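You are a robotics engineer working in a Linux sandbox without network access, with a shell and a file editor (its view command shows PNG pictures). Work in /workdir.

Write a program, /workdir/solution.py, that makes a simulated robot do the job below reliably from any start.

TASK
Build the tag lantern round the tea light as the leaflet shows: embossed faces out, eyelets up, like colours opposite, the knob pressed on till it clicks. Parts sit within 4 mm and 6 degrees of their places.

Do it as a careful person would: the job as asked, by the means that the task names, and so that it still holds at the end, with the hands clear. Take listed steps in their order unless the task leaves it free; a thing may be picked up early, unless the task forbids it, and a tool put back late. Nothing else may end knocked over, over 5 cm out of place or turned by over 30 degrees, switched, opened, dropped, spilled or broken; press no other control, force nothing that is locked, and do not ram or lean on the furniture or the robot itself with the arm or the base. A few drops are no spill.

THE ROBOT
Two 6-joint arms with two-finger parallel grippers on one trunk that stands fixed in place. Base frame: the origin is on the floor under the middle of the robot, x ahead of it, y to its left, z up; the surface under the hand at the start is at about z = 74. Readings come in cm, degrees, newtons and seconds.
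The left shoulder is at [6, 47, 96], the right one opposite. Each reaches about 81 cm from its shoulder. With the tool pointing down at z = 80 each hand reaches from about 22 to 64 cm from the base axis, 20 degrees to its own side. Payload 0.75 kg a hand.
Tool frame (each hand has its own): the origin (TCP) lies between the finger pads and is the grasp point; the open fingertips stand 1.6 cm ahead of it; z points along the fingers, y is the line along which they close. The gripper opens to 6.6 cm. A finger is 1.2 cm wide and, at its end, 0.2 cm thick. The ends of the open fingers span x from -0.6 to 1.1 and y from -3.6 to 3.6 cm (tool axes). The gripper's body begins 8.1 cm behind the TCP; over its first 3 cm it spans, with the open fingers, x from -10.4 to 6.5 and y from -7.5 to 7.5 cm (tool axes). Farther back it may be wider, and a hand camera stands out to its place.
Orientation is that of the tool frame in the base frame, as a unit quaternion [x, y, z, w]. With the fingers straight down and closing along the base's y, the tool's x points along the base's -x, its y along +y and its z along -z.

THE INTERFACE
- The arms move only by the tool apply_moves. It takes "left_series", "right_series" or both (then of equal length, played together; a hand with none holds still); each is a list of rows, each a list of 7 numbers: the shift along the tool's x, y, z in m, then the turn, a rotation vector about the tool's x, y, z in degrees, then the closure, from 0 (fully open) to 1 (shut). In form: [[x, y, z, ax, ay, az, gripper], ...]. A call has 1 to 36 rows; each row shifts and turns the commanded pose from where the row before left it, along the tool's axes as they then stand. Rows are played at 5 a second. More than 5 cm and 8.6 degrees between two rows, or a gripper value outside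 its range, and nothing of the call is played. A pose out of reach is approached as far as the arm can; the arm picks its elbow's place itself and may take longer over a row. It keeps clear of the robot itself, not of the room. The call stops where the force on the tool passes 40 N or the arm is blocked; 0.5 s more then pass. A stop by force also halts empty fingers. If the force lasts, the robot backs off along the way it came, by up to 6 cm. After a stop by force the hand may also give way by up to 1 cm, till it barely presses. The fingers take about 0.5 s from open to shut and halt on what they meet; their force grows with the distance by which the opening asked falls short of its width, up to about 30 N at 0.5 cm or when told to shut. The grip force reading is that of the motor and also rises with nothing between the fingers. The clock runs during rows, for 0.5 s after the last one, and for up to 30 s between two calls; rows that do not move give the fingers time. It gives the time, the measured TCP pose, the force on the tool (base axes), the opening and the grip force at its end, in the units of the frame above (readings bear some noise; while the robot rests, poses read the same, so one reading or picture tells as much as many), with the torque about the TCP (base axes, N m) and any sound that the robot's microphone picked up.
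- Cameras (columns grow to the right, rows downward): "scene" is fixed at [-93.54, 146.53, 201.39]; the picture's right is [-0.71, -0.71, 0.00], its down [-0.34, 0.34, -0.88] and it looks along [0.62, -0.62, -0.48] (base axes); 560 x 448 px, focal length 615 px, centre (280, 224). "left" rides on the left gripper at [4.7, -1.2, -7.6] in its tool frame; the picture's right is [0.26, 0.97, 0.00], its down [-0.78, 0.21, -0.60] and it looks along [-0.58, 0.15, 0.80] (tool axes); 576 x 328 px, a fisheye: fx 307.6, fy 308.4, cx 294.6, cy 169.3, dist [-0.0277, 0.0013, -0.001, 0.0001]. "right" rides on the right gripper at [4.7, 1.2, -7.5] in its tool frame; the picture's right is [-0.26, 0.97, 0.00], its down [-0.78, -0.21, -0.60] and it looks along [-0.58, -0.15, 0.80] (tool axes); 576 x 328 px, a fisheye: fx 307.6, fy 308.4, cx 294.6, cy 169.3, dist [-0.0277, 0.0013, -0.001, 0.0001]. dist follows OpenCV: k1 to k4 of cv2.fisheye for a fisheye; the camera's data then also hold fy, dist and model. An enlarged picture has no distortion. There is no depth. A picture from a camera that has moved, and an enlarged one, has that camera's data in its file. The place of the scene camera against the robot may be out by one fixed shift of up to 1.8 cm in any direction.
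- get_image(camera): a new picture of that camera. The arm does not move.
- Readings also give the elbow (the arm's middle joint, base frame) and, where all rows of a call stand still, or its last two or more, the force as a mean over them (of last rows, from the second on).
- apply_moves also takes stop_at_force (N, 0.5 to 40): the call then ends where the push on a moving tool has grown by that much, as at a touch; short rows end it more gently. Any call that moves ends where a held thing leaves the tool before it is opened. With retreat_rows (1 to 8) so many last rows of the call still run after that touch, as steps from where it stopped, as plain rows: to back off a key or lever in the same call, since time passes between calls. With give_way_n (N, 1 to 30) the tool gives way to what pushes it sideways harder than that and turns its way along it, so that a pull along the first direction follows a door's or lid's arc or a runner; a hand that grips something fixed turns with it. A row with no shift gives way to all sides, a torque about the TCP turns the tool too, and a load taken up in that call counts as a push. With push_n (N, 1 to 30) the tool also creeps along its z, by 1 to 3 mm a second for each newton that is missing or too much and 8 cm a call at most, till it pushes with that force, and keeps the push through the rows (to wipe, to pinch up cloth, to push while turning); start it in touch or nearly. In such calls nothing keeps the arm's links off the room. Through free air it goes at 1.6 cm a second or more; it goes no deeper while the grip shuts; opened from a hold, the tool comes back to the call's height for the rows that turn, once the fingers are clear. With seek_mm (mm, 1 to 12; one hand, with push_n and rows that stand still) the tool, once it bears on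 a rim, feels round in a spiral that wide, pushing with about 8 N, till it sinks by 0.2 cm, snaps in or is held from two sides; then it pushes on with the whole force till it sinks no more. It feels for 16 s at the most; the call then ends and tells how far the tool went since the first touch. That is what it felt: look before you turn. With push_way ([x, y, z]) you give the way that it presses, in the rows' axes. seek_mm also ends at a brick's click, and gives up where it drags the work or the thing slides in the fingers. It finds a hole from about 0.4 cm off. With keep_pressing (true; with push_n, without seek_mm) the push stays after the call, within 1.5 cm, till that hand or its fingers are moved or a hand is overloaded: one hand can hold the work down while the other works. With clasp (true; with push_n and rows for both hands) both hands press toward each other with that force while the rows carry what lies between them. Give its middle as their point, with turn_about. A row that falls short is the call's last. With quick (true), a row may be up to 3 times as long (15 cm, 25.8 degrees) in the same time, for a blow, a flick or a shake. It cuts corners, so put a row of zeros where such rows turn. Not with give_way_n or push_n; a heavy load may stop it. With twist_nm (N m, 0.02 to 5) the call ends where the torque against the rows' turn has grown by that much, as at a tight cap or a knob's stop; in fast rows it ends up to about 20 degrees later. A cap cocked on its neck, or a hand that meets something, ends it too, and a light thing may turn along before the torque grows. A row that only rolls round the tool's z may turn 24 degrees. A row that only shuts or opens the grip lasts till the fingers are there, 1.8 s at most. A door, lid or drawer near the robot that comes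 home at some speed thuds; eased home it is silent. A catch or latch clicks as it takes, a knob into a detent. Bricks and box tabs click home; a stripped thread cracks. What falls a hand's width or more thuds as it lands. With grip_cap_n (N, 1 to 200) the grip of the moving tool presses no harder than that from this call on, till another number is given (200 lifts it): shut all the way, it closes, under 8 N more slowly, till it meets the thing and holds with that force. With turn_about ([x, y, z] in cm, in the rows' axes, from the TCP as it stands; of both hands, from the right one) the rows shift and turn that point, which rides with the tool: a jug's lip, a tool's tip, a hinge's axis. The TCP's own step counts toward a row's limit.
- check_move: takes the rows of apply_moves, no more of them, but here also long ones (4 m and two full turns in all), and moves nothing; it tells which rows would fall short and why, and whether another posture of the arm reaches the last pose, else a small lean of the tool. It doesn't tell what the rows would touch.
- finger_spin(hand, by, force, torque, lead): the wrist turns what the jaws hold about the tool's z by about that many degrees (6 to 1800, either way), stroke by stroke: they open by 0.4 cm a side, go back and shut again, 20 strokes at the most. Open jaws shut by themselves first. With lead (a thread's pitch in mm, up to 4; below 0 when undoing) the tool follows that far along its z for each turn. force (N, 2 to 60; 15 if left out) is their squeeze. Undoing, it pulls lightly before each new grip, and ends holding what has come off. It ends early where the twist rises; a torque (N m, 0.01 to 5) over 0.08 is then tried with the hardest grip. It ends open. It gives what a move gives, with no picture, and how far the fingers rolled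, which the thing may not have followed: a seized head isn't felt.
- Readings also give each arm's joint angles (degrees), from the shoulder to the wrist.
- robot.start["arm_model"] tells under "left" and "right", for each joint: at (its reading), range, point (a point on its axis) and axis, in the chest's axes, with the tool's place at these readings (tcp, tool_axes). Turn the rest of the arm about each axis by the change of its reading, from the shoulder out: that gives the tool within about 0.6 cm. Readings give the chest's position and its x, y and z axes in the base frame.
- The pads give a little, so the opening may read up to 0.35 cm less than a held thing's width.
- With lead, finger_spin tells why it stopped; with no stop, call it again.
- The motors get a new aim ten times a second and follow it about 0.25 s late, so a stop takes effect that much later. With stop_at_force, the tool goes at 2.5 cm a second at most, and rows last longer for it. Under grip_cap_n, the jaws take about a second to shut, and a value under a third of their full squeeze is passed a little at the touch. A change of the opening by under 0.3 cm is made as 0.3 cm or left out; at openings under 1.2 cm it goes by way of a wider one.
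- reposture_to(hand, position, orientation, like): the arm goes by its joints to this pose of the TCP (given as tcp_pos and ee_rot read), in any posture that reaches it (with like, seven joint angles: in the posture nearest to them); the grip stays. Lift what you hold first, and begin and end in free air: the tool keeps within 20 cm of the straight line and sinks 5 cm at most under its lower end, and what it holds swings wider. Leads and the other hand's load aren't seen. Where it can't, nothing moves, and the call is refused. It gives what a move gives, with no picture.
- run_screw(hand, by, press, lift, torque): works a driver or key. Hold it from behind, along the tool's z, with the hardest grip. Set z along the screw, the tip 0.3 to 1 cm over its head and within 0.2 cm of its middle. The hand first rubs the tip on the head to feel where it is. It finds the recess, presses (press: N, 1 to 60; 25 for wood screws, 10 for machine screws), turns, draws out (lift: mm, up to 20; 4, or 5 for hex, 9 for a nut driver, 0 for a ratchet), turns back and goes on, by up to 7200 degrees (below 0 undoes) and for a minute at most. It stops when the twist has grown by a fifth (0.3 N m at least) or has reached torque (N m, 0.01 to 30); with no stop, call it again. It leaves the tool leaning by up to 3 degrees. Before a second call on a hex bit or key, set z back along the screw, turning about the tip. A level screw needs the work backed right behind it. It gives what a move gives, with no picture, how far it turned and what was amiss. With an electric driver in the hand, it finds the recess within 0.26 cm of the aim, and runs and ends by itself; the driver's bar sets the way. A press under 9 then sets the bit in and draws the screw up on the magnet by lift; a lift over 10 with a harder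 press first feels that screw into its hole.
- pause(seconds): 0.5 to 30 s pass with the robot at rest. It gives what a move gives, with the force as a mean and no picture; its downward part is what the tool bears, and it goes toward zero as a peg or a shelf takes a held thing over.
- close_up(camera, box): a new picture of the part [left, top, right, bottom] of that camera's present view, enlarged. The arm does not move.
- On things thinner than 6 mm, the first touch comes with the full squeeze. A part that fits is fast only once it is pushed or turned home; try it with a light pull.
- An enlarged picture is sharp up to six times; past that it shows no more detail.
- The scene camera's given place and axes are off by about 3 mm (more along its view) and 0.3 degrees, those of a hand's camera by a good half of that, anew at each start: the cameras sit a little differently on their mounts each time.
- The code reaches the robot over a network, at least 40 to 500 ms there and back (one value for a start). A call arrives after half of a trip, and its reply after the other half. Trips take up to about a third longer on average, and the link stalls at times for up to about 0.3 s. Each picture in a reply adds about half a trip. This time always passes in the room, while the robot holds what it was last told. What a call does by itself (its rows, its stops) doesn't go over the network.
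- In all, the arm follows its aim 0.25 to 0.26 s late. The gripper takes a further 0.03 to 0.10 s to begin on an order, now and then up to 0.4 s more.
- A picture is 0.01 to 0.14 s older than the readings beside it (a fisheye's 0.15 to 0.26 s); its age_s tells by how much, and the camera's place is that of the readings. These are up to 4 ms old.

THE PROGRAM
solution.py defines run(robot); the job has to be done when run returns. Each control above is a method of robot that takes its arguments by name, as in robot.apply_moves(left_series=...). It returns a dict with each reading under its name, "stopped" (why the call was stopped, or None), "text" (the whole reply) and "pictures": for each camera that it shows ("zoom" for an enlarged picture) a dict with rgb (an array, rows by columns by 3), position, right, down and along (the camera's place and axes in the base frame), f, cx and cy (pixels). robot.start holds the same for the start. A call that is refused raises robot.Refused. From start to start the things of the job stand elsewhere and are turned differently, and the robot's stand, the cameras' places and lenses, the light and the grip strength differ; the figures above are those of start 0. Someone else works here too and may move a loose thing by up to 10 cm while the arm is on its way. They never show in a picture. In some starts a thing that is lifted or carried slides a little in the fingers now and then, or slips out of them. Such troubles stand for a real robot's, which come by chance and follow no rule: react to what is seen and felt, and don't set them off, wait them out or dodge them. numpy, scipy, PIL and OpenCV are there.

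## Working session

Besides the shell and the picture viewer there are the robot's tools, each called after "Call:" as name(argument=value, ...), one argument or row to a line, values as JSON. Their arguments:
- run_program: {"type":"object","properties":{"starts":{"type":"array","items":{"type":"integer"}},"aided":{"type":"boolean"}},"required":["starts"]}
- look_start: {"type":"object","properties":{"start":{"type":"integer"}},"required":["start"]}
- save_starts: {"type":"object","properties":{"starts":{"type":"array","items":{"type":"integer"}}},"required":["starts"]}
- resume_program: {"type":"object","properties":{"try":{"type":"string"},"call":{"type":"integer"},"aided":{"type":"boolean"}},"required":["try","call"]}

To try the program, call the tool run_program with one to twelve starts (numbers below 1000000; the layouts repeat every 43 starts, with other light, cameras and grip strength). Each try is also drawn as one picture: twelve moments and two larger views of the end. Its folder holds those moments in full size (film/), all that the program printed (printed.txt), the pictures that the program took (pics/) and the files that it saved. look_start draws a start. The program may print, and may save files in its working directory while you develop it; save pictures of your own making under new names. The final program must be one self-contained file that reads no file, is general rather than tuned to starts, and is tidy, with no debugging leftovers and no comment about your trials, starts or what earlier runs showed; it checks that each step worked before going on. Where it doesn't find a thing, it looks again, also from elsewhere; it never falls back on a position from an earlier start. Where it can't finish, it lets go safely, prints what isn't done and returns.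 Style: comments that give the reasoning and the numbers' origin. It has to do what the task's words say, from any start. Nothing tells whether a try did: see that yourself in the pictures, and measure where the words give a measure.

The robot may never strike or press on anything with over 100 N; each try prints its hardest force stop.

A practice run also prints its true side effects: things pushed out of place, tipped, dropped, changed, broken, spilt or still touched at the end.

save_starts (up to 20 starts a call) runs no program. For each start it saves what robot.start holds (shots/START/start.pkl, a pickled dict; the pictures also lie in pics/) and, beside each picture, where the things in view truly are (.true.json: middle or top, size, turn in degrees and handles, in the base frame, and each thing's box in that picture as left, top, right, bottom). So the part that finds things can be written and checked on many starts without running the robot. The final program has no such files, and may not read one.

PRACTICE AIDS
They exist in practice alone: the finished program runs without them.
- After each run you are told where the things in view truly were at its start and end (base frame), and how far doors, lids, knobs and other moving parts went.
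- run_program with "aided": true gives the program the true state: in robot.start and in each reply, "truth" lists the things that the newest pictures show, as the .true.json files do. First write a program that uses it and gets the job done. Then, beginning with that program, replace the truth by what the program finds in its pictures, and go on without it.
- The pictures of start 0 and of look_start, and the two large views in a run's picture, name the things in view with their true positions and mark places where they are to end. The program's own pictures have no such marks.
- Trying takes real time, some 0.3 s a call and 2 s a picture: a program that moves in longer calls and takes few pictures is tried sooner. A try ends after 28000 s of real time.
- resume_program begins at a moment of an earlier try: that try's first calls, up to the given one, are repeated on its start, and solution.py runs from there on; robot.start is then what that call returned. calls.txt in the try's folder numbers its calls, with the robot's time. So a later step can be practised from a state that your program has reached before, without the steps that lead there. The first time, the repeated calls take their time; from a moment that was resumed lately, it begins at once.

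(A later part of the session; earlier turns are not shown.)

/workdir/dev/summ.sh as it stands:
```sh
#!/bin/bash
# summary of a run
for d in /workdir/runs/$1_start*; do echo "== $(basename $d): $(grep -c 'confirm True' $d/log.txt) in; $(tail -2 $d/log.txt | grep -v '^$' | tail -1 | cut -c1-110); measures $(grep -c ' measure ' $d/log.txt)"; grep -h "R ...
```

Call:
run_program(
  starts=[23,14,15,16,17,18,19,20,21,22,24,25],
  aided=true,
)

```text
start 23: the program ran to its end; ended at 1406 s after 867 calls; force stops 0; side effects: none; picture: runs/033_start23/film.png
truly, at the start (base frame, cm): lantern foot middle [46.7, -1.9, 75.1], turned 5.0 degrees; battery tea light middle [53.5, 13.7, 76.3], turned 42.0 degrees; grooved post middle [52.0, 33.1, 81.5], turned -102.0 degrees; grooved post middle [50.7, 27.2, 81.5], turned -102.0 degrees; grooved post middle [49.5, 21.4, 81.5], turned -102.0 degrees; grooved post middle [48.2, 15.5, 81.5], turned -102.0 degrees; pink pierced tag middle [44.0, -23.0, 80.2], turned -90.0 degrees; teal pierced tag middle [44.0, -34.0, 80.2], turned -90.0 degrees; pink pierced tag middle [50.0, -34.0, 80.2], turned -90.0 degrees; teal pierced tag middle [50.0, -23.0, 80.2], turned -90.0 degrees; lantern top frame middle [38.0, 38.0, 76.0], turned 91.0 degrees; copper roof middle [30.8, -16.6, 77.4], turned -6.0 degrees; roof knob middle [44.7, -45.9, 75.1], turned 115.0 degrees; lantern tag board middle [40.0, -28.5, 75.5], turned -90.0 degrees; lantern post board middle [41.8, 26.1, 75.1], turned -102.0 degrees
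truly, at the end (base frame, cm): lantern foot middle [35.4, -5.4, 75.1], turned 9.0 degrees; grooved post middle [31.8, -2.7, 81.3], turned -171.0 degrees; grooved post middle [38.0, -1.7, 81.3], turned -171.0 degrees; grooved post middle [32.8, -9.0, 81.3], turned -171.0 degrees; grooved post middle [39.0, -7.9, 81.3], turned -171.0 degrees; teal pierced tag middle [35.9, -8.4, 81.6], turned 9.0 degrees; pink pierced tag middle [32.3, -5.8, 81.6], turned -81.0 degrees; teal pierced tag middle [34.9, -2.3, 81.6], turned -171.0 degrees; lantern top frame middle [35.4, -5.3, 87.7], turned 9.0 degrees; copper roof middle [35.4, -5.3, 90.0], turned 9.0 degrees; roof knob middle [35.4, -5.3, 92.9], turned -176.0 degrees; lantern tag board middle [39.6, -28.5, 75.5], turned -91.0 degrees; lantern post board middle [41.5, 26.2, 75.1], turned -103.0 degrees

start 14: the program ran to its end; ended at 1430 s after 1035 calls; force stops 0; side effects: none; picture: runs/033_start14/film.png
truly, at the start (base frame, cm): lantern foot middle [44.6, 0.4, 75.1], turned -73.0 degrees; battery tea light middle [33.8, 32.7, 76.4], turned -16.0 degrees; grooved post middle [56.2, 34.4, 81.5], turned -93.0 degrees; grooved post middle [55.9, 28.5, 81.5], turned -93.0 degrees; grooved post middle [55.5, 22.5, 81.5], turned -93.0 degrees; grooved post middle [55.2, 16.5, 81.5], turned -93.0 degrees; pink pierced tag middle [49.8, -23.2, 80.2], turned -93.0 degrees; teal pierced tag middle [49.2, -34.2, 80.2], turned -93.0 degrees; pink pierced tag middle [55.2, -34.5, 80.2], turned -93.0 degrees; teal pierced tag middle [55.8, -23.5, 80.2], turned -93.0 degrees; lantern top frame middle [44.0, 34.4, 76.0], turned -17.0 degrees; copper roof middle [30.7, -34.2, 77.1], turned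 101.0 degrees; roof knob middle [41.7, -39.5, 75.9], turned 121.0 degrees; lantern tag board middle [45.5, -28.4, 75.5], turned -93.0 degrees; lantern post board middle [47.2, 25.9, 75.1], turned -93.0 degrees
truly, at the end (base frame, cm): lantern foot middle [35.9, -5.5, 75.1], turned -80.0 degrees; battery tea light middle [35.9, -5.6, 77.5], turned 152.0 degrees; grooved post middle [32.2, -2.9, 81.3], turned -170.0 degrees; grooved post middle [38.5, -1.9, 81.3], turned -170.0 degrees; grooved post middle [33.3, -9.2, 81.3], turned -170.0 degrees; grooved post middle [39.6, -8.1, 81.3], turned -170.0 degrees; teal pierced tag middle [36.5, -8.6, 81.6], turned 10.0 degrees; pink pierced tag middle [32.8, -6.0, 81.6], turned -80.0 degrees; teal pierced tag middle [35.4, -2.4, 81.6], turned -170.0 degrees; lantern top frame middle [35.9, -5.5, 87.7], turned 100.0 degrees; copper roof middle [35.9, -5.6, 90.0], turned -170.0 degrees; roof knob middle [35.9, -5.6, 92.9], turned 132.0 degrees; lantern tag board middle [45.1, -28.5, 75.5], turned -94.0 degrees; lantern post board middle [46.7, 25.7, 75.1], turned -94.0 degrees
tag: the tag won't go in; trying again

start 15: the program ran to its end; ended at 1186 s after 791 calls; force stops 0; side effects: none; picture: runs/033_start15/film.png
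truly, at the start (base frame, cm): lantern foot middle [42.8, -1.9, 75.1], turned 110.0 degrees; battery tea light middle [47.7, 21.7, 76.6], turned 59.0 degrees; grooved post middle [55.4, 34.9, 81.5], turned -90.0 degrees; grooved post middle [55.4, 28.9, 81.5], turned -90.0 degrees; grooved post middle [55.4, 22.9, 81.5], turned -90.0 degrees; grooved post middle [55.4, 16.9, 81.5], turned -90.0 degrees; pink pierced tag middle [49.2, -22.9, 80.2], turned -90.0 degrees; teal pierced tag middle [49.2, -33.9, 80.2], turned -90.0 degrees; pink pierced tag middle [55.2, -33.9, 80.2], turned -90.0 degrees; teal pierced tag middle [55.2, -22.9, 80.2], turned -90.0 degrees; lantern top frame middle [46.9, 34.0, 76.0], turned 142.0 degrees; copper roof middle [30.8, -25.9, 77.1], turned -52.0 degrees; roof knob middle [46.2, -35.1, 75.9], turned -63.0 degrees; lantern tag board middle [45.2, -28.5, 75.5], turned -90.0 degrees; lantern post board middle [46.9, 25.9, 75.1], turned -90.0 degrees
truly, at the end (base frame, cm): lantern foot middle [35.1, -6.7, 75.1], turned 101.0 degrees; grooved post middle [31.4, -4.2, 81.3], turned -169.0 degrees; grooved post middle [37.6, -3.0, 81.3], turned -169.0 degrees; grooved post middle [32.7, -10.4, 81.3], turned -169.0 degrees; grooved post middle [38.8, -9.2, 81.3], turned -169.0 degrees; pink pierced tag middle [35.8, -9.8, 81.6], turned 11.0 degrees; pink pierced tag middle [34.5, -3.6, 81.6], turned -168.0 degrees; teal pierced tag middle [32.1, -7.3, 81.6], turned -79.0 degrees; lantern top frame middle [35.2, -6.7, 87.7], turned 101.0 degrees; copper roof middle [35.3, -6.8, 90.0], turned -79.0 degrees; roof knob middle [35.3, -6.8, 92.9], turned -18.0 degrees; lantern tag board middle [45.1, -28.5, 75.5], turned -90.0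 degrees; lantern post board middle [46.6, 25.8, 75.1], turned -90.0 degrees

start 16: the program ran to its end; ended at 1108 s after 772 calls; force stops 0; side effects: none; picture: runs/033_start16/film.png
truly, at the start (base frame, cm): lantern foot middle [53.0, -2.5, 75.1], turned 78.0 degrees; battery tea light middle [53.7, 12.2, 76.3], turned -167.0 degrees; grooved post middle [58.5, 35.5, 81.5], turned -90.0 degrees; grooved post middle [58.5, 29.5, 81.5], turned -90.0 degrees; grooved post middle [58.5, 23.5, 81.5], turned -90.0 degrees; grooved post middle [58.5, 17.5, 81.5], turned -90.0 degrees; pink pierced tag middle [53.4, -21.0, 80.2], turned -86.0 degrees; teal pierced tag middle [54.3, -32.0, 80.2], turned -86.0 degrees; pink pierced tag middle [60.3, -31.6, 80.2], turned -86.0 degrees; teal pierced tag middle [59.4, -20.6, 80.2], turned -86.0 degrees; lantern top frame middle [47.1, 34.2, 76.1], turned -143.0 degrees; copper roof middle [38.3, -26.3, 77.5], turned 8.0 degrees; roof knob middle [51.3, -29.9, 75.9], turned -10.0 degrees; lantern post board middle [50.0, 26.5, 75.1], turned -90.0 degrees; lantern tag board middle [49.9, -26.8, 75.5], turned -86.0 degrees; lantern leaflet middle [78.6, 1.3, 87.3], turned -94.0 degrees
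truly, at the end (base frame, cm): lantern foot middle [37.3, -7.0, 75.1], turned 101.0 degrees; grooved post middle [33.6, -4.5, 81.3], turned -169.0 degrees; grooved post middle [39.7, -3.3, 81.3], turned -169.0 degrees; grooved post middle [34.8, -10.7, 81.3], turned -169.0 degrees; grooved post middle [41.0, -9.5, 81.3], turned -169.0 degrees; pink pierced tag middle [37.9, -10.1, 81.6], turned 11.0 degrees; pink pierced tag middle [36.7, -3.9, 81.6], turned -168.0 degrees; teal pierced tag middle [34.2, -7.6, 81.6], turned -79.0 degrees; lantern top frame middle [37.3, -7.0, 87.7], turned 101.0 degrees; copper roof middle [37.4, -7.0, 90.0], turned 11.0 degrees; roof knob middle [37.4, -7.0, 92.9], turned 30.0 degrees; lantern tag board middle [49.7, -26.8, 75.5], turned -85.0 degrees; lantern post board middle [49.5, 26.4, 75.1], turned -91.0 degrees

start 17: the program ran to its end; ended at 1154 s after 766 calls; force stops 0; side effects: none; picture: runs/033_start17/film.png
truly, at the start (base frame, cm): lantern foot middle [53.3, -3.3, 75.1], turned -138.0 degrees; battery tea light middle [34.7, 16.4, 76.6], turned -161.0 degrees; grooved post middle [57.0, 28.0, 81.5], turned -94.0 degrees; grooved post middle [56.6, 22.0, 81.5], turned -94.0 degrees; grooved post middle [56.1, 16.0, 81.5], turned -94.0 degrees; grooved post middle [55.7, 10.1, 81.5], turned -94.0 degrees; pink pierced tag middle [47.6, -27.5, 80.2], turned -89.0 degrees; teal pierced tag middle [47.8, -38.5, 80.2], turned -89.0 degrees; pink pierced tag middle [53.8, -38.3, 80.2], turned -89.0 degrees; teal pierced tag middle [53.6, -27.3, 80.2], turned -89.0 degrees; lantern top frame middle [41.8, 31.9, 75.8], turned 30.0 degrees; copper roof middle [36.8, -46.1, 77.4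], turned 138.0 degrees; roof knob middle [44.1, -36.1, 75.9], turned -70.0 degrees; lantern tag board middle [43.7, -33.0, 75.5], turned -89.0 degrees; inking leaflet middle [68.1, 86.0, 85.3], turned -90.0 degrees
truly, at the end (base frame, cm): lantern foot middle [35.5, -6.7, 75.1], turned -168.0 degrees; battery tea light middle [35.5, -6.8, 77.5], turned -151.0 degrees; grooved post middle [31.7, -4.2, 81.3], turned -168.0 degrees; grooved post middle [37.9, -2.9, 81.3], turned -168.0 degrees; grooved post middle [33.1, -10.4, 81.3], turned -168.0 degrees; grooved post middle [39.2, -9.1, 81.3], turned -168.0 degrees; pink pierced tag middle [36.2, -9.8, 81.6], turned 12.0 degrees; pink pierced tag middle [34.8, -3.5, 81.6], turned -168.0 degrees; teal pierced tag middle [32.5, -7.3, 81.6], turned -78.0 degrees; lantern top frame middle [35.5, -6.6, 87.7], turned 102.0 degrees; copper roof middle [35.6, -6.7, 90.0], turned -168.0 degrees; roof knob middle [35.6, -6.7, 92.9], turned -34.0 degrees; lantern tag board middle [43.6, -33.1, 75.5], turned -89.0 degrees; lantern post board middle [47.7, 19.7, 75.1], turned -95.0 degrees
frame: the foot isn't where it should be; trying again

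start 18: the program ran to its end; ended at 1204 s after 801 calls; force stops 0; side effects: none; picture: runs/033_start18/film.png
truly, at the start (base frame, cm): lantern foot middle [46.9, 0.3, 75.1], turned 99.0 degrees; battery tea light middle [58.5, 35.3, 76.3], turned -61.0 degrees; grooved post middle [57.4, 30.1, 81.5], turned -103.0 degrees; grooved post middle [56.0, 24.2, 81.5], turned -103.0 degrees; grooved post middle [54.6, 18.4, 81.5], turned -103.0 degrees; grooved post middle [53.2, 12.6, 81.5], turned -103.0 degrees; pink pierced tag middle [48.5, -22.2, 80.2], turned -82.0 degrees; teal pierced tag middle [49.9, -33.1, 80.2], turned -82.0 degrees; pink pierced tag middle [55.9, -32.3, 80.2], turned -82.0 degrees; teal pierced tag middle [54.4, -21.4, 80.2], turned -82.0 degrees; lantern top frame middle [41.1, 28.4, 75.8], turned -35.0 degrees; copper roof middle [35.9, -41.8, 77.4], turned 94.0 degrees; roof knob middle [42.3, -35.2, 75.9], turned 56.0 degrees; lantern tag board middle [45.3, -28.1, 75.5], turned -82.0 degrees; lantern post board middle [47.0, 23.3, 75.1], turned -103.0 degrees
truly, at the end (base frame, cm): lantern foot middle [35.2, -6.1, 75.1], turned 101.0 degrees; battery tea light middle [35.2, -6.2, 77.5], turned -82.0 degrees; grooved post middle [31.5, -3.6, 81.3], turned -169.0 degrees; grooved post middle [37.7, -2.4, 81.3], turned -170.0 degrees; grooved post middle [32.7, -9.8, 81.3], turned -169.0 degrees; grooved post middle [38.9, -8.7, 81.3], turned -169.0 degrees; pink pierced tag middle [35.8, -9.3, 81.6], turned 10.0 degrees; teal pierced tag middle [32.1, -6.7, 81.6], turned -79.0 degrees; lantern top frame middle [35.2, -6.2, 87.7], turned -170.0 degrees; copper roof middle [35.3, -6.2, 90.0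], turned 100.0 degrees; roof knob middle [35.3, -6.2, 92.9], turned 68.0 degrees; lantern tag board middle [45.1, -28.2, 75.5], turned -83.0 degrees; lantern post board middle [47.4, 23.0, 75.1], turned -104.0 degrees

start 19: the program ran to its end; ended at 1273 s after 749 calls; force stops 0; side effects: none; picture: runs/033_start19/film.png
truly, at the start (base frame, cm): lantern foot middle [48.5, -0.1, 75.1], turned 7.0 degrees; battery tea light middle [45.2, 25.5, 76.6], turned 0.0 degrees; grooved post middle [56.9, 35.0, 81.5], turned -93.0 degrees; grooved post middle [56.6, 29.0, 81.5], turned -93.0 degrees; grooved post middle [56.2, 23.0, 81.5], turned -93.0 degrees; grooved post middle [55.9, 17.0, 81.5], turned -93.0 degrees; pink pierced tag middle [49.5, -21.6, 80.2], turned -91.0 degrees; teal pierced tag middle [49.3, -32.6, 80.2], turned -91.0 degrees; pink pierced tag middle [55.3, -32.7, 80.2], turned -91.0 degrees; teal pierced tag middle [55.5, -21.7, 80.2], turned -91.0 degrees; lantern top frame middle [43.4, 36.8, 76.1], turned -122.0 degrees; copper roof middle [30.9, -36.4, 77.2], turned 127.0 degrees; roof knob middle [40.6, -29.4, 75.9], turned -114.0 degrees; lantern tag board middle [45.4, -27.0, 75.5], turned -91.0 degrees
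truly, at the end (base frame, cm): lantern foot middle [35.0, -5.8, 75.1], turned 9.0 degrees; battery tea light middle [35.0, -5.9, 77.5], turned 66.0 degrees; grooved post middle [31.4, -3.2, 81.3], turned -171.0 degrees; grooved post middle [37.6, -2.1, 81.3], turned -171.0 degrees; grooved post middle [32.4, -9.4, 81.3], turned -171.0 degrees; grooved post middle [38.6, -8.4, 81.3], turned -170.0 degrees; pink pierced tag middle [35.5, -8.9, 81.6], turned 9.0 degrees; pink pierced tag middle [34.5, -2.7, 81.6], turned -171.0 degrees; teal pierced tag middle [31.9, -6.3, 81.6], turned -81.0 degrees; lantern top frame middle [35.1, -5.8, 87.7], turned -171.0 degrees; copper roof middle [35.1, -5.9, 90.0], turned 99.0 degrees; roof knob middle [35.1, -5.9, 92.9], turned -101.0 degrees; lantern tag board middle [45.2, -27.0, 75.5], turned -91.0 degrees; lantern post board middle [47.6, 26.5, 75.1], turned -93.0 degrees

start 20: the program ran to its end; ended at 1527 s after 926 calls; force stops 0; side effects: none; picture: runs/033_start20/film.png
truly, at the start (base frame, cm): lantern foot middle [45.1, -3.3, 75.1], turned -25.0 degrees; battery tea light middle [53.5, 10.2, 76.6], turned 106.0 degrees; grooved post middle [62.8, 28.5, 81.5], turned -102.0 degrees; grooved post middle [61.5, 22.6, 81.5], turned -102.0 degrees; grooved post middle [60.2, 16.8, 81.5], turned -102.0 degrees; grooved post middle [58.9, 10.9, 81.5], turned -102.0 degrees; pink pierced tag middle [54.0, -28.0, 80.2], turned -90.0 degrees; teal pierced tag middle [54.0, -39.0, 80.2], turned -90.0 degrees; pink pierced tag middle [60.0, -39.0, 80.2], turned -90.0 degrees; teal pierced tag middle [60.0, -28.0, 80.2], turned -90.0 degrees; lantern top frame middle [50.2, 22.3,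 75.9], turned -125.0 degrees; copper roof middle [35.3, -45.3, 77.1], turned 97.0 degrees; roof knob middle [45.1, -37.4, 75.9], turned 5.0 degrees; lantern tag board middle [50.0, -33.5, 75.5], turned -90.0 degrees
truly, at the end (base frame, cm): lantern foot middle [37.8, -5.9, 75.1], turned 11.0 degrees; grooved post middle [34.1, -3.4, 81.3], turned -169.0 degrees; grooved post middle [40.3, -2.2, 81.3], turned -169.0 degrees; grooved post middle [35.3, -9.6, 81.3], turned -169.0 degrees; grooved post middle [41.5, -8.4, 81.3], turned -169.0 degrees; teal pierced tag middle [38.4, -9.0, 81.6], turned 10.0 degrees; pink pierced tag middle [34.7, -6.5, 81.6], turned -79.0 degrees; teal pierced tag middle [37.2, -2.8, 81.6], turned -169.0 degrees; lantern top frame middle [37.8, -5.9, 87.7], turned 100.0 degrees; copper roof middle [37.9, -5.9, 90.0], turned -80.0 degrees; roof knob middle [37.9, -5.9, 92.9], turned 45.0 degrees; lantern tag board middle [49.8, -33.5, 75.5], turned -90.0 degrees; lantern post board middle [52.1, 21.6, 75.1], turned -103.0 degrees

start 21: the program ran to its end; ended at 1210 s after 800 calls; force stops 0; side effects: none; picture: runs/033_start21/film.png
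truly, at the start (base frame, cm): lantern foot middle [45.7, -6.9, 75.1], turned 159.0 degrees; battery tea light middle [45.9, 23.5, 76.6], turned -82.0 degrees; grooved post middle [54.9, 34.9, 81.5], turned -86.0 degrees; grooved post middle [55.3, 28.9, 81.5], turned -86.0 degrees; grooved post middle [55.8, 22.9, 81.5], turned -86.0 degrees; grooved post middle [56.2, 16.9, 81.5], turned -86.0 degrees; pink pierced tag middle [49.0, -23.0, 80.2], turned -90.0 degrees; teal pierced tag middle [49.0, -34.0, 80.2], turned -90.0 degrees; pink pierced tag middle [55.0, -34.0, 80.2], turned -90.0 degrees; teal pierced tag middle [55.0, -23.0, 80.2], turned -90.0 degrees; lantern top frame middle [40.6, 34.8, 76.1], turned -21.0 degrees; copper roof middle [31.5, -42.8, 77.1], turned 80.0 degrees; roof knob middle [39.7, -30.8, 75.9], turned -98.0 degrees; lantern tag board middle [45.0, -28.5, 75.5], turned -90.0 degrees; lantern post board middle [47.1, 25.3, 75.1], turned -86.0 degrees
truly, at the end (base frame, cm): lantern foot middle [35.3, -6.8, 75.1], turned -171.0 degrees; grooved post middle [31.7, -4.1, 81.3], turned -170.0 degrees; grooved post middle [37.9, -3.1, 81.3], turned -171.0 degrees; grooved post middle [32.7, -10.4, 81.3], turned -170.0 degrees; grooved post middle [39.0, -9.3, 81.3], turned -170.0 degrees; pink pierced tag middle [35.9, -9.9, 81.6], turned 10.0 degrees; teal pierced tag middle [32.2, -7.2, 81.6], turned -81.0 degrees; lantern top frame middle [35.4, -6.8, 87.7], turned -170.0 degrees; copper roof middle [35.5, -6.8, 90.0], turned 100.0 degrees; roof knob middle [35.5, -6.8, 92.9], turned -59.0 degrees; lantern tag board middle [44.5, -28.5, 75.5], turned -90.0 degrees; lantern post board middle [46.8, 25.2, 75.1], turned -86.0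 degrees

start 22: the program ran to its end; ended at 1247 s after 744 calls; force stops 0; side effects: none; picture: runs/033_start22/film.png
truly, at the start (base frame, cm): lantern foot middle [52.9, -1.3, 75.1], turned -114.0 degrees; battery tea light middle [45.3, 13.5, 76.6], turned -29.0 degrees; grooved post middle [53.7, 32.9, 81.5], turned -87.0 degrees; grooved post middle [54.0, 26.9, 81.5], turned -87.0 degrees; grooved post middle [54.4, 20.9, 81.5], turned -87.0 degrees; grooved post middle [54.7, 14.9, 81.5], turned -87.0 degrees; pink pierced tag middle [48.3, -20.3, 80.2], turned -84.0 degrees; teal pierced tag middle [49.5, -31.3, 80.2], turned -84.0 degrees; pink pierced tag middle [55.5, -30.6, 80.2], turned -84.0 degrees; teal pierced tag middle [54.3, -19.7, 80.2], turned -84.0 degrees; lantern top frame middle [45.7, 28.9, 76.0], turned -176.0 degrees; copper roof middle [32.9, -33.9, 77.4], turned 179.0 degrees; roof knob middle [51.4, -37.8, 75.9], turned -142.0 degrees; lantern tag board middle [44.9, -26.2, 75.5], turned -84.0 degrees; lantern post board middle [45.7, 23.4, 75.1], turned -87.0 degrees
truly, at the end (base frame, cm): lantern foot middle [35.4, -6.7, 75.1], turned -81.0 degrees; grooved post middle [31.7, -4.0, 81.3], turned -171.0 degrees; grooved post middle [38.0, -3.0, 81.3], turned -171.0 degrees; grooved post middle [32.7, -10.3, 81.3], turned -171.0 degrees; grooved post middle [39.0, -9.3, 81.3], turned -171.0 degrees; pink pierced tag middle [35.9, -9.8, 81.6], turned 8.0 degrees; pink pierced tag middle [34.9, -3.5, 81.6], turned -172.0 degrees; teal pierced tag middle [32.3, -7.2, 81.6], turned -81.0 degrees; lantern top frame middle [35.4, -6.7, 87.7], turned 99.0 degrees; copper roof middle [35.4,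 -6.8, 90.0], turned -171.0 degrees; roof knob middle [35.4, -6.8, 92.9], turned 170.0 degrees; lantern tag board middle [44.8, -26.2, 75.5], turned -84.0 degrees; lantern post board middle [45.4, 23.4, 75.1], turned -87.0 degrees
tea light: the tea light isn't where it should be; trying again

start 24: the program ran to its end; ended at 1331 s after 885 calls; force stops 0; side effects: none; picture: runs/033_start24/film.png
truly, at the start (base frame, cm): lantern foot middle [53.0, -3.6, 75.1], turned -58.0 degrees; battery tea light middle [44.2, 11.2, 76.6], turned -148.0 degrees; grooved post middle [61.0, 29.2, 81.5], turned -85.0 degrees; grooved post middle [61.5, 23.2, 81.5], turned -85.0 degrees; grooved post middle [62.0, 17.2, 81.5], turned -85.0 degrees; grooved post middle [62.5, 11.3, 81.5], turned -85.0 degrees; pink pierced tag middle [51.9, -27.6, 80.2], turned -76.0 degrees; teal pierced tag middle [54.6, -38.3, 80.2], turned -76.0 degrees; pink pierced tag middle [60.4, -36.8, 80.2], turned -76.0 degrees; teal pierced tag middle [57.8, -26.1, 80.2], turned -76.0 degrees; lantern top frame middle [50.5, 26.7, 76.1], turned -103.0 degrees; copper roof middle [37.3, -25.4, 77.5], turned 131.0 degrees; roof knob middle [47.8, -37.8, 75.9], turned 166.0 degrees; lantern tag board middle [49.4, -33.9, 75.5], turned -76.0 degrees; inking leaflet middle [73.1, 86.0, 85.3], turned -90.0 degrees
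truly, at the end (base frame, cm): lantern foot middle [36.7, -6.2, 75.1], turned -80.0 degrees; grooved post middle [33.1, -3.6, 81.3], turned -170.0 degrees; grooved post middle [39.3, -2.5, 81.3], turned -170.0 degrees; grooved post middle [34.1, -9.8, 81.3], turned -170.0 degrees; grooved post middle [40.3, -8.8, 81.3], turned -170.0 degrees; pink pierced tag middle [36.2, -3.1, 81.6], turned -169.0 degrees; pink pierced tag middle [37.2, -9.3, 81.6], turned 9.0 degrees; teal pierced tag middle [33.6, -6.7, 81.6], turned -81.0 degrees; lantern top frame middle [36.7, -6.2, 87.7], turned -80.0 degrees; copper roof middle [36.8, -6.2, 90.0], turned 100.0 degrees; roof knob middle [36.8, -6.3, 92.9], turned 177.0 degrees; lantern tag board middle [49.2, -33.9, 75.5], turned -76.0 degrees; lantern post board middle [53.0, 19.9, 75.1], turned -86.0 degrees

start 25: the program ran to its end; ended at 1234 s after 707 calls; force stops 0; side effects: none; picture: runs/033_start25/film.png
truly, at the start (base frame, cm): lantern foot middle [53.6, -2.4, 75.1], turned -80.0 degrees; battery tea light middle [33.5, 21.0, 76.4], turned 92.0 degrees; grooved post middle [58.0, 33.3, 81.5], turned -98.0 degrees; grooved post middle [57.1, 27.3, 81.5], turned -98.0 degrees; grooved post middle [56.2, 21.4, 81.5], turned -98.0 degrees; grooved post middle [55.4, 15.4, 81.5], turned -98.0 degrees; pink pierced tag middle [49.0, -23.0, 80.2], turned -90.0 degrees; teal pierced tag middle [49.0, -34.0, 80.2], turned -90.0 degrees; pink pierced tag middle [55.0, -34.0, 80.2], turned -90.0 degrees; teal pierced tag middle [55.0, -23.0, 80.2], turned -90.0 degrees; lantern top frame middle [42.4, 29.9, 76.0], turned -2.0 degrees; copper roof middle [33.2, -25.4, 77.5], turned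 -170.0 degrees; roof knob middle [51.7, -40.4, 75.9], turned -90.0 degrees; lantern tag board middle [45.0, -28.5, 75.5], turned -90.0 degrees; lantern post board middle [48.3, 25.6, 75.1], turned -98.0 degrees
truly, at the end (base frame, cm): lantern foot middle [34.8, -9.2, 75.1], turned -76.0 degrees; battery tea light middle [34.8, -9.2, 77.5], turned 153.0 degrees; grooved post middle [31.0, -6.8, 81.3], turned -166.0 degrees; grooved post middle [37.1, -5.3, 81.3], turned -166.0 degrees; grooved post middle [32.5, -13.0, 81.3], turned -166.0 degrees; grooved post middle [38.6, -11.5, 81.3], turned -166.0 degrees; pink pierced tag middle [35.6, -12.3, 81.6], turned 14.0 degrees; pink pierced tag middle [34.1, -6.1, 81.6], turned -166.0 degrees; teal pierced tag middle [31.7, -10.0, 81.6], turned -76.0 degrees; lantern top frame middle [34.8, -9.1, 87.7], turned 14.0 degrees; copper roof middle [34.9, -9.2, 90.0], turned -166.0 degrees; roof knob middle [34.9, -9.2, 92.9], turned -77.0 degrees; lantern tag board middle [44.8, -28.5, 75.5], turned -90.0 degrees; lantern post board middle [47.9, 25.4, 75.1], turned -98.0 degrees
```

```bash
cd /workdir; dev/summ.sh 033 190 4 | uniq; for d in runs/033_start*; do echo -n "$(basename $d) "; awk '/^ *[0-9]+ +[0-9]+s plan /{n=$5} / measure /{c++} /== checkpoint [0-9]/{printf "%s ",c; c=0}' $d/log.txt; echo; done
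```

```text
== 033_start14: 12 in; 1035 1087s ALL DONE; measures 61
 517  530s !! RECOVER tag Trouble("the tag won't go in") ['fit:206', 'place:228', 'insert:297']
 560  576s confirm False [-0.1  -0.44  0.13] [ 1.  -0.7  0.3] [  0.79 240.  ] tag at [32.1  -5.8  81.73] yaw -169 tilt 1.2 | err [-0.6   0.3   0.13] yaw 1 true tilt 90
1031:snap 
== 033_start15: 12 in;  791  872s ALL DONE; measures 42
787:snap 
== 033_start16: 12 in;  772  831s ALL DONE; measures 40
768:snap 
== 033_start17: 12 in;  766  833s ALL DONE; measures 36
 553  605s !! RECOVER frame Lost("the foot isn't where it should be") ['fit:206', 'place:228', 'insert:293', 'measure:297', 'side_views:286']
762:snap 
== 033_start18: 12 in;  801  894s ALL DONE; measures 40
797:snap 
== 033_start19: 12 in;  749  906s ALL DONE; measures 35
 372  443s confirm False [ 0.11 -0.19  0.34] [ 1.7 -1.2  0.4] [  0.64 152.  ] tag at [34.87 -8.86 81.94] yaw -80 tilt 2.0 | err [-0.63  0.04  0.34] yaw 1 true tilt 90
745:snap 
== 033_start20: 12 in;  926 1025s ALL DONE; measures 46
922:snap 
== 033_start21: 12 in;  800  882s ALL DONE; measures 38
796:snap 
== 033_start22: 12 in;  744  863s ALL DONE; measures 36
  83  107s !! RECOVER tea light Lost("the tea light isn't where it should be") ['fit:206', 'place:226', 'take:163']
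740:snap 
== 033_start23: 12 in;  867  977s ALL DONE; measures 42
  88  105s plan NONE tea light
 690  786s plan NONE knob
 714  831s plan NONE knob
863:snap 
== 033_start24: 12 in;  885 1000s ALL DONE; measures 49
 439  478s confirm False [ 0.22  0.11 -0.25] [-0.1  0.6  0.1] [ 0.91 68.  ] tag at [39.47 -6.25 81.35] yaw 9 tilt 0.6 | err [-0.13 -0.45 -0.25] yaw -1 true tilt 90
 652  718s confirm False [ 0.6  -0.09 -0.43] [ 1.7 -1.8  1.7] [ 0.87 82.  ] tag at [39.88 -6.34 81.16] yaw 11 tilt 2.5 | err [ 0.18 -0.64 -0.44] yaw 1 true tilt 91
881:snap 
== 033_start25: 12 in;  707  861s ALL DONE; measures 36
703:snap 
033_start14 2 2 2 2 2 31 3 6 3 2 2 4 
033_start15 2 2 4 2 2 15 3 3 3 2 2 2 
033_start16 2 2 2 2 2 8 6 3 5 2 2 4 
033_start17 2 2 4 4 2 3 3 5 3 4 2 2 
033_start18 4 2 2 2 2 13 3 3 3 2 2 2 
033_start19 2 2 2 2 2 3 6 3 7 2 2 2 
033_start20 2 2 2 2 2 14 3 3 6 2 4 4 
033_start21 2 2 2 2 2 3 3 7 7 4 2 2 
033_start22 2 2 2 2 2 11 3 3 3 2 2 2 
033_start23 2 8 2 2 2 7 3 3 3 2 2 6 
033_start24 2 2 2 2 2 18 3 3 9 2 2 2 
033_start25 2 2 10 2 2 3 3 3 3 2 2 2 
```

View /workdir/runs/033_start23/film.png

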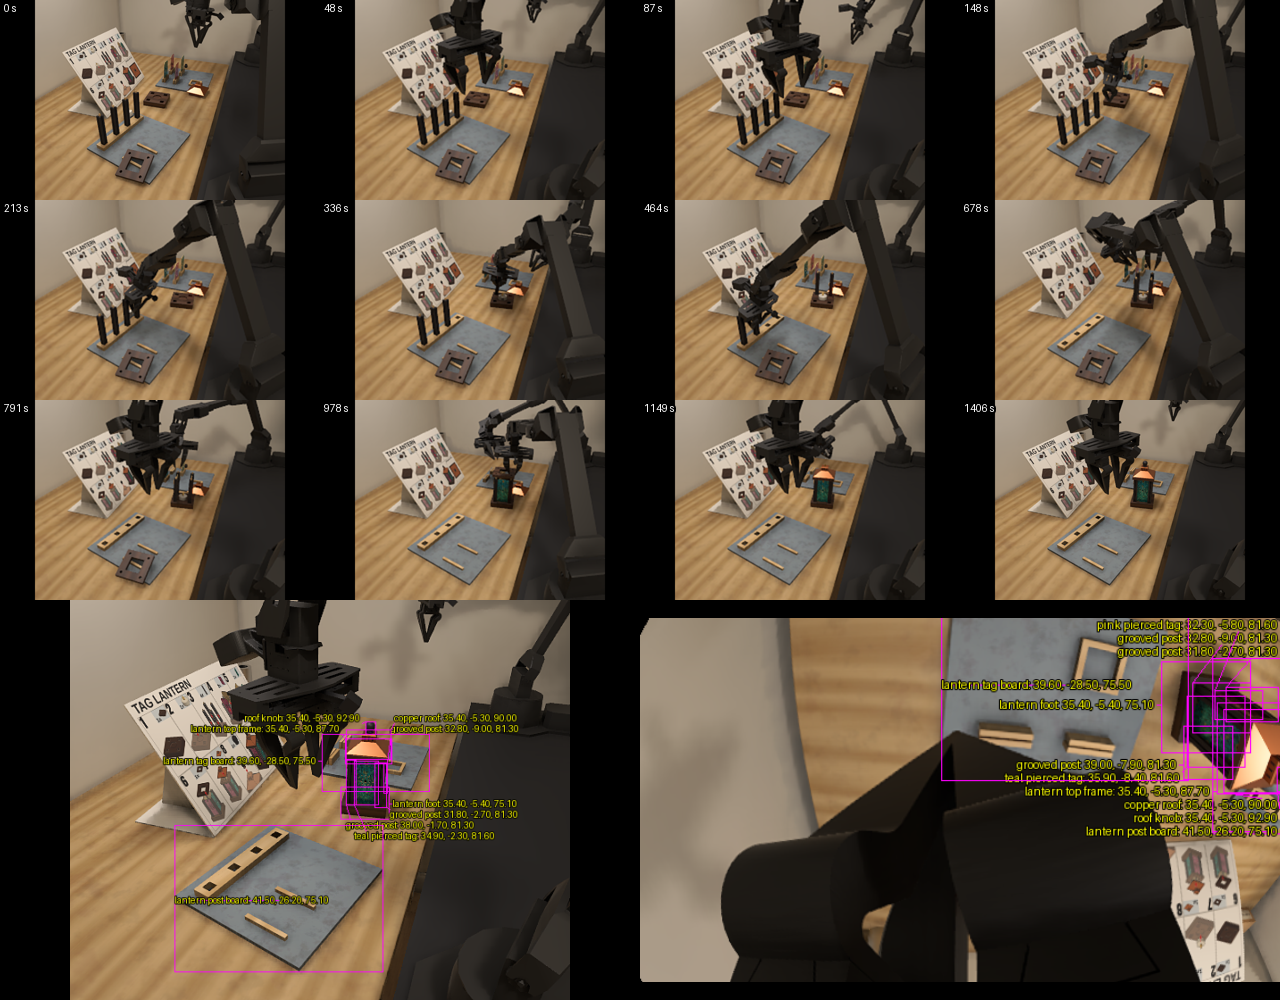

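```bash
cd /workdir; for s in 14 15 18 20 24 22; do echo "== $s"; awk '/== checkpoint 06/{f=1} /== checkpoint 08/{f=0} f' runs/033_start$s/log.txt | grep -E "plan|lined|dipped|measure rel.* -[67]\.|confirm|checkpoint" | sed -E 's/^ *[0-9]+ +[0-9]+s +//; s/sup \[[^]]*\]//; s/ x \[[^]]*\]//g; s/ +/ /g' | awk '/^lined/{sub(/ rel.*/,""); printf "%s ",$0; next} /^dipped/{sub(/F .*/,""); print; next} {print}' | cut -c1-170 | head -19; done
```

```text
== 14
== checkpoint 06
plan right tag pick lean 0 toward 167 seat lean 0 toward -179 [35.03 -3.11 76.2 ] tilt 0 q [ 15. 36. 77. -3. 68. -70.] [57. 41. 65. -3. 75. 48.]
lined up [[-2.1, 0.2], [-2.1, 0.2]] dipped rel [-0.22 -0.16 0.03] [-0.1 0.6 0. ] 
lined up [[-0.7, 0.3], [-0.7, 0.3]] dipped rel [-0.08 -0.12 -0.33] [-0.1 0.2 -0.1] 
lined up [[-0.1, 0.5], [-0.1, 0.5]] dipped rel [ 0.03 -0.08 -0.28] [-0.1 0.1 -0. ] 
lined up [[-0.2, -0.2], [-0.2, -0.2]] dipped rel [ 0.06 -0.15 -0.18] [-0.2 -0.1 -0. ] 
lined up [[0.4, -1.0], [0.6, -1.0]] dipped rel [-0.06 -0.1 -0.21] [-0.2 0.1 -0. ] 
lined up [[-0.3, -0.3], [-0.1, -0.3]] dipped rel [-0.18 0.18 -0.61] [ 0.7 0.6 -0.3] 
measure rel [ 0.06 -0.08 -6.5 ] [-0.2 -0.1 -1.6] grooves [[0.03, -3.35], [-0.15, 3.52]] pads [0.03 0.02 0.34] [ 0.8 1.5 -0. ] tops [[0.52, 0.21], [-0.1, 0.03]]
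lined up [[0.6, 0.0], [0.6, 0.0]] dipped rel [ 0.04 0.09 -0.49] [ 0.5 0.2 -0.1] 
measure rel [ 0.05 -0.16 -6.66] [-0.4 -0.1 -1.3] grooves [[0.02, -3.33], [-0.13, 3.59]] pads [0.04 0.03 0.3 ] [ 0.4 1.4 -0.1] tops [[0.41, 0.16], [-0.26, 0.04]]
lined up [[-0.3, 0.3], [-0.3, 0.3]] dipped rel [-0.08 0.18 -0.58] [ 0.7 0.4 -0. ] 
measure rel [-0.05 -0.06 -6.69] [-0.1 -0.1 -0. ] grooves [[0.04, -3.23], [0.03, 3.35]] pads [0.03 0.03 0.31] [0.4 1.5 0. ] tops [[0.27, 0.21], [-0.03, 0.21]]
== checkpoint rec517
plan right tag pick lean 2 toward 30 seat lean 2 toward 116 [31.81 -6.06 76.2 ] tilt 0 q [ 59. 38. 41. -4. 101. 48.] [ 58. 32. 81. -2. 67. -43.]
lined up [[0.3, 0.5], [0.3, 0.5]] dipped rel [ 0.04 0.08 -0.63] [ 0.5 -0.5 -0.1] 
measure rel [ 0.08 -0.01 -6.91] [ 0.1 -0.1 -0.4] grooves [[-0.07, 3.26], [-0.03, -3.19]] pads [0.06 0.03 0.23] [0.1 1.7 0.2] tops [[0.25, 0.05], [0.25, 0.21]]
confirm False [-0.1 -0.44 0.13] [ 1. -0.7 0.3] [ 0.79 240. ] tag at [32.1 -5.8 81.73] yaw -169 tilt 1.2 | err [-0.6 0.3 0.13] yaw 1 true tilt 90
plan right tag pick lean 1 toward -114 seat lean 0 toward -161 [32.03 -6.35 76.2 ] tilt 0 q [ 58. 34. 77. -4. 71. -41.] [ 58. 32. 81. -3. 68. -41.]
== 15
== checkpoint 06
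plan right tag pick lean 0 toward 11 seat lean 0 toward 87 [34.58 -3.37 76.2 ] tilt 0 q [ 15. 38. 73. 1. 70. -76.] [56. 38. 69. 1. 72. 45.]
lined up [[0.7, 0.8], [0.9, 0.8]] dipped rel [-0.08 0.08 -0.34] [ 0.2 0.4 -0. ] 
lined up [[-0.4, -0.9], [-0.4, -0.9]] dipped rel [ 0.03 -0.23 -0.07] [-0.6 -0.1 -0. ] 
lined up [[-0.3, 0.4], [-0.4, 0.4]] dipped rel [-0.04 -0.12 0.01] [-0.4 0.1 0.1] 
lined up [[0.1, -0.5], [0.1, -0.5]] dipped rel [ 0.08 -0.21 0.01] [-0.4 -0. 0. ] 
lined up [[-0.3, -0.8], [-0.2, -0.8]] dipped rel [-0.02 -0.08 -0.35] [-0. 0.2 -0.2] 
lined up [[-0.4, -0.1], [-0.3, -0.1]] dipped rel [-0.1 0.04 -0.23] [ 0.2 0.3 -0.2] 
lined up [[-0.4, 0.4], [-0.5, 0.4]] dipped rel [-0.21 0.22 -0.5 ] [ 0.6 0.6 -0. ] 
measure rel [ 0.06 -0.02 -6.46] [-0. -0.4 -0.3] grooves [[-0.01, -3.09], [-0.04, 3.13]] pads [ 0. 0.15 -0.1 ] [-0.1 0. 0.1] tops [[-0.04, 0.02], [0.05, 0.02]]
confirm True [ 0.07 0. -0.02] [-0.2 -0.1 0. ] [ 0.85 164. ] tag at [34.57 -3.27 81.58] yaw 100 tilt 0.2 | err [ 0.07 0.23 -0.02] yaw -1 true tilt 90
== checkpoint 07
plan right tag pick lean 0 toward 10 seat lean 0 toward 136 [35.65 -9.54 76.2 ] tilt 0 q [ 29. 34. 79. 1. 66. 119.] [51. 29. 85. 1. 66. 42.]
lined up [[-0.5, 0.7], [-0.5, 0.7]] dipped rel [ 0.16 -0.01 -0.86] [-0.6 -0.9 0. ] 
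measure rel [ 0.06 0.03 -6.93] [-0.2 -0.3 0.1] grooves [[-0.02, 3.19], [-0.03, -3.3]] pads [-0.08 0.08 0.11] [-0. 0.1 -0.2] tops [[0.16, -0.07], [-0.05, -0.06]]
confirm True [ 0.25 -0.06 0.01] [ 0. -0.8 -0.7] [ 0.75 122. ] tag at [35.43 -9.72 81.61] yaw -80 tilt 0.8 | err [-0.27 0.08 0.01] yaw 0 true tilt 90
== 18
== checkpoint 06
plan right tag pick lean 0 toward -18 seat lean 0 toward 1 [34.63 -3.06 76.2 ] tilt 0 q [ 16. 40. 69. 1. 71. -80.] [56. 39. 67. 1. 73. 47.]
lined up [[-0.3, -0.9], [-0.3, -0.9]] dipped rel [-0.14 -0.21 -0.12] [-0.3 0.2 0.1] 
lined up [[-0.1, -0.8], [-0.1, -0.8]] dipped rel [-0.19 -0.11 -0.5 ] [0.1 0.5 0. ] 
measure rel [ 0. -0.1 -6.66] [-0.5 -0.1 -0. ] grooves [[0.01, -3.25], [0.0, 3.38]] pads [ 0.07 0.02 -0.07] [ 0.1 -0.1 0.1] tops [[-0.01, -0.35], [-0.01, 0.01]]
lined up [[-0.4, -0.0], [-0.4, -0.0]] dipped rel [-0.16 -0.01 -0.57] [ 0.3 0.5 -0. ] 
measure rel [ 0.03 -0.03 -6.58] [-0.4 -0.3 -0.2] grooves [[0.0, -3.28], [-0.02, 3.29]] pads [ 0.09 0.03 -0.14] [0.1 0.1 0.2] tops [[0.06, -0.33], [0.07, -0.03]]
lined up [[-0.2, -0.1], [-0.1, -0.1]] dipped rel [-0.07 -0.03 -0.33] [ 0.1 0.4 -0.1] 
lined up [[-0.1, 0.5], [0.1, 0.5]] dipped rel [-0.11 0.05 -0.46] [ 0.3 0.4 -0.2] 
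measure rel [-0.01 -0.15 -6.58] [-0.5 -0.1 -0.3] grooves [[0.04, -3.13], [0.0, 3.35]] pads [ 0.02 0.02 -0.12] [ 0.1 -0.2 0.2] tops [[0.01, -0.22], [0.0, -0.02]]
confirm True [-0.04 0.04 -0.02] [-0.1 0.1 -0.2] [ 0.86 142. ] tag at [34.82 -2.82 81.58] yaw 100 tilt 0.1 | err [ 0.22 0.28 -0.02] yaw -0 true tilt 90
== checkpoint 07
plan right tag pick lean 0 toward -13 seat lean 0 toward 40 [35.95 -8.98 76.2 ] tilt 0 q [ 30. 34. 80. 1. 67. 114.] [51. 31. 82. 1. 67. 43.]
lined up [[0.1, -0.2], [0.1, -0.2]] dipped rel [-0.07 0.05 -0.53] [-0.2 -0.2 0. ] 
measure rel [ 0.03 0.11 -7. ] [ 0.4 -0. -0.2] grooves [[-0.05, 3.09], [-0.02, -3.22]] pads [-0.06 -0.01 0.02] [-0. -1. 0.] tops [[-0.01, 0.05], [-0.0, 0.06]]
confirm True [ 0.06 -0.05 0.04] [ 0.3 -0. -0.5] [ 0.7 120. ] tag at [35.82 -8.92 81.64] yaw -80 tilt 0.3 | err [0.02 0.38 0.04] yaw 0 true tilt 90
== 20
== checkpoint 06
plan right tag pick lean 0 toward -79 seat lean 0 toward -160 [34.82 -6.51 76.2 ] tilt 0 q [ 9. 46. 57. -1. 78. -81.] [ 55. 34. 77. -1. 70. -45.]
lined up [[-0.8, 0.9], [-0.7, 0.9]] dipped rel [ 0. 0.22 -0.35] [ 0.5 -0. -0.1] 
lined up [[0.0, -0.3], [0.1, -0.3]] dipped rel [-0.08 -0.05 -0.11] [ 0. 0.1 -0.1] 
lined up [[-0.2, 0.0], [-0.1, 0.0]] dipped rel [-0.11 0.07 -0.21] [ 0.3 0. -0. ] 
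lined up [[-0.3, 0.6], [-0.4, 0.6]] dipped rel [-0.2 -0.02 -0.03] [0. 0.4 0. ] 
lined up [[0.2, 0.2], [0.2, 0.2]] dipped rel [-0.06 0.08 -0.43] [ 0.4 -0.1 -0. ] 
measure rel [-0.01 -0.02 -6.48] [-0.2 0.7 0.3] grooves [[-0.04, 3.13], [-0.07, -3.12]] pads [-0.08 0.12 1.02] [ 0.2 1.2 -0.3] tops [[0.12, 0.06], [0.12, 0.0]]
lined up [[-0.5, -0.3], [-0.5, -0.3]] dipped rel [-0.08 -0.11 -0.52] [-0. -0.2 -0. ] 
measure rel [-0.03 -0.05 -6.91] [-0.1 0.1 0.4] grooves [[0.04, 3.22], [-0.0, -3.12]] pads [-0.09 0.11 1.07] [ 0.1 1.2 -0.3] tops [[0.02, 0.03], [-0.0, 0.07]]
confirm True [-0.05 0.18 0.01] [ 0.3 0. -0.3] [ 0.87 184. ] tag at [35.44 -7.12 81.61] yaw -170 tilt 0.3 | err [ 0.84 -0.52 0.01] yaw -0 true tilt 90
== checkpoint 07
plan right tag pick lean 0 toward -83 seat lean 0 toward 173 [41.57 -5.85 76.2 ] tilt 0 q [ 22. 40. 70. -1. 72. 112.] [ 49. 44. 59. -1. 78. -50.]
lined up [[0.3, 1.1], [0.3, 1.1]] dipped rel [-0.05 0.09 -0.58] [-0.2 0.4 0. ] 
measure rel [ 0.01 0.04 -6.64] [-0.4 -0.6 -0. ] grooves [[0.04, -3.3], [0.04, 3.13]] pads [-0.03 0.06 -0.09] [ 0. 0.2 -0.1] tops [[0.11, 0.01], [0.12, 0.14]]
confirm True [ 0.18 0.01 -0.21] [-1. -0.1 -0.2] [ 0.9 72. ] tag at [41.5 -5.6 81.39] yaw 9 tilt 1.0 | err [ 0.7 -0.3 -0.21] yaw -1 true tilt 90
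== 24
== checkpoint 06
plan right tag pick lean 0 toward 157 seat lean 0 toward 88 [39.01 -5.91 76.2 ] tilt 0 q [ 9. 46. 58. 4. 75. 87.] [ 50. 39. 67. 4. 72. -48.]
lined up [[0.5, -0.9], [0.5, -0.9]] dipped rel [ 0.21 -0.17 0.11] [-0.3 -0.4 -0.1] 
lined up [[-0.2, 0.7], [-0.2, 0.7]] dipped rel [ 0.14 0.08 -0.22] [-0.1 -0.2 0. ] 
lined up [[0.0, -0.7], [-0.1, -0.7]] dipped rel [ 0.2 -0.01 -0.01] [-0.1 -0.6 0.1] 
lined up [[-0.1, -0.2], [-0.2, -0.2]] dipped rel [ 0.03 -0.06 -0.36] [-0.2 0.1 0.1] 
lined up [[0.6, 0.1], [0.5, 0.1]] dipped rel [ 0.17 0.02 -0.03] [ 0.1 -0.4 0.1] 
lined up [[0.3, 0.2], [0.3, 0.2]] dipped rel [ 0.04 -0.14 -0.34] [-0.4 0.1 0.1] 
lined up [[0.0, 0.4], [-0.1, 0.4]] dipped rel [-0.15 -0.23 -0.46] [-0.5 0.3 -0.1] 
measure rel [-0.06 0.07 -6.25] [ 0.3 -0.2 0.2] grooves [[0.05, -3.2], [0.07, 3.11]] pads [-0.04 -0.1 0.08] [-0.4 -0.2 -0.1] tops [[0.26, 0.04], [0.26, 0.05]]
confirm False [ 0.22 0.11 -0.25] [-0.1 0.6 0.1] [ 0.91 68. ] tag at [39.47 -6.25 81.35] yaw 9 tilt 0.6 | err [-0.13 -0.45 -0.25] yaw -1 true tilt 90
plan right tag pick lean 1 toward -165 seat lean 0 toward 103 [36.57 -9.97 76.2 ] tilt 0 q [ 49. 40. 66. 4. 73. -48.] [49. 30. 83. 4. 65. 43.]
lined up [[-0.3, 0.3], [-0.4, 0.3]] dipped rel [ 0.05 -0.03 -0.65] [-0.4 -0.6 0.1] 
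measure rel [-0.03 0.02 -6.74] [-0.2 0.5 -0.2] grooves [[-0.02, 3.17], [0.0, -3.26]] pads [-0.04 -0.05 -0.12] [-0.1 -0.5 0.3] tops [[0.15, 0.1], [-0.0, 0.09]]
confirm True [-0.07 -0.13 -0.01] [ 0. -0.2 -0.7] [ 0.77 120. ] tag at [36.83 -9.75 81.59] yaw -80 tilt 0.2 | err [-0.27 -0.25 -0.01] yaw -0 true tilt 90
== checkpoint 07
plan right tag pick lean 0 toward 160 seat lean 0 toward 109 [35.85 -3.61 76.2 ] tilt 0 q [ 22. 34. 80. 4. 65. -81.] [54. 39. 67. 4. 72. 46.]
lined up [[-0.1, 0.0], [-0.1, 0.0]] dipped rel [-0.12 -0.01 -0.7 ] [0.3 0.7 0.1] 
measure rel [-0. -0.04 -6.84] [-0.3 -0.5 -0.3] grooves [[0.06, -3.25], [0.02, 3.3]] pads [-0.02 -0.01 0.1 ] [0.1 0.2 0.1] tops [[0.28, 0.16], [0.01, 0.14]]
== 22
== checkpoint 06
plan right tag pick lean 0 toward 39 seat lean 0 toward 180 [35.06 -3.77 76.2 ] tilt 0 q [ 18. 40. 69. 1. 72. -80.] [56. 38. 69. 1. 73. 46.]
lined up [[0.1, -0.4], [0.2, -0.4]] dipped rel [ 0.03 -0.06 -0.03] [-0.3 -0.3 -0. ] 
lined up [[-0.2, 0.4], [-0.2, 0.4]] dipped rel [-0.1 -0.05 -0.13] [-0.2 0.3 0.1] 
lined up [[-0.5, -0.9], [-0.4, -0.9]] dipped rel [-0.06 -0.02 -0.31] [ 0.3 0.4 -0.1] 
lined up [[-0.3, 0.5], [-0.3, 0.5]] dipped rel [ 0.08 -0.02 -0.09] [-0.2 -0.1 -0.1] 
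lined up [[0.2, -0.4], [0.4, -0.4]] dipped rel [-0.07 0.04 -0.59] [ 0.5 0.4 -0.1] 
measure rel [-0.05 -0.11 -6.77] [-0.3 -0.2 -0.3] grooves [[0.09, -3.09], [0.05, 3.24]] pads [ 0.11 0.09 -0.12] [ 0.2 -0.2 0.1] tops [[0.01, -0.03], [-0.03, -0.03]]
confirm True [-0.03 0.09 0.01] [ 0.4 -0.1 -0.1] [ 0.9 196. ] tag at [34.69 -3.64 81.61] yaw 100 tilt 0.4 | err [-0.21 -0.04 0.01] yaw 1 true tilt 90
== checkpoint 07
plan right tag pick lean 0 toward 37 seat lean 0 toward -55 [35.84 -9.79 76.2 ] tilt 0 q [ 32. 36. 77. 1. 68. 114.] [51. 30. 84. 1. 67. 39.]
lined up [[-0.2, 0.1], [-0.1, 0.1]] dipped rel [-0.04 0.07 -0.47] [-0.1 -0.1 0. ] 
measure rel [-0. 0.05 -6.9 ] [ 0. 0. -0.7] grooves [[-0.04, 3.11], [0.04, -3.21]] pads [ 0.08 0.06 -0.05] [0.2 0.1 0. ] tops [[0.06, 0.03], [0.04, 0.0]]
confirm True [-0.01 -0.01 0.02] [-0. -0.1 0. ] [ 0.67 120. ] tag at [35.9 -9.73 81.62] yaw -81 tilt 0.1 | err [-0. 0.07 0.02] yaw 0 true tilt 90
```

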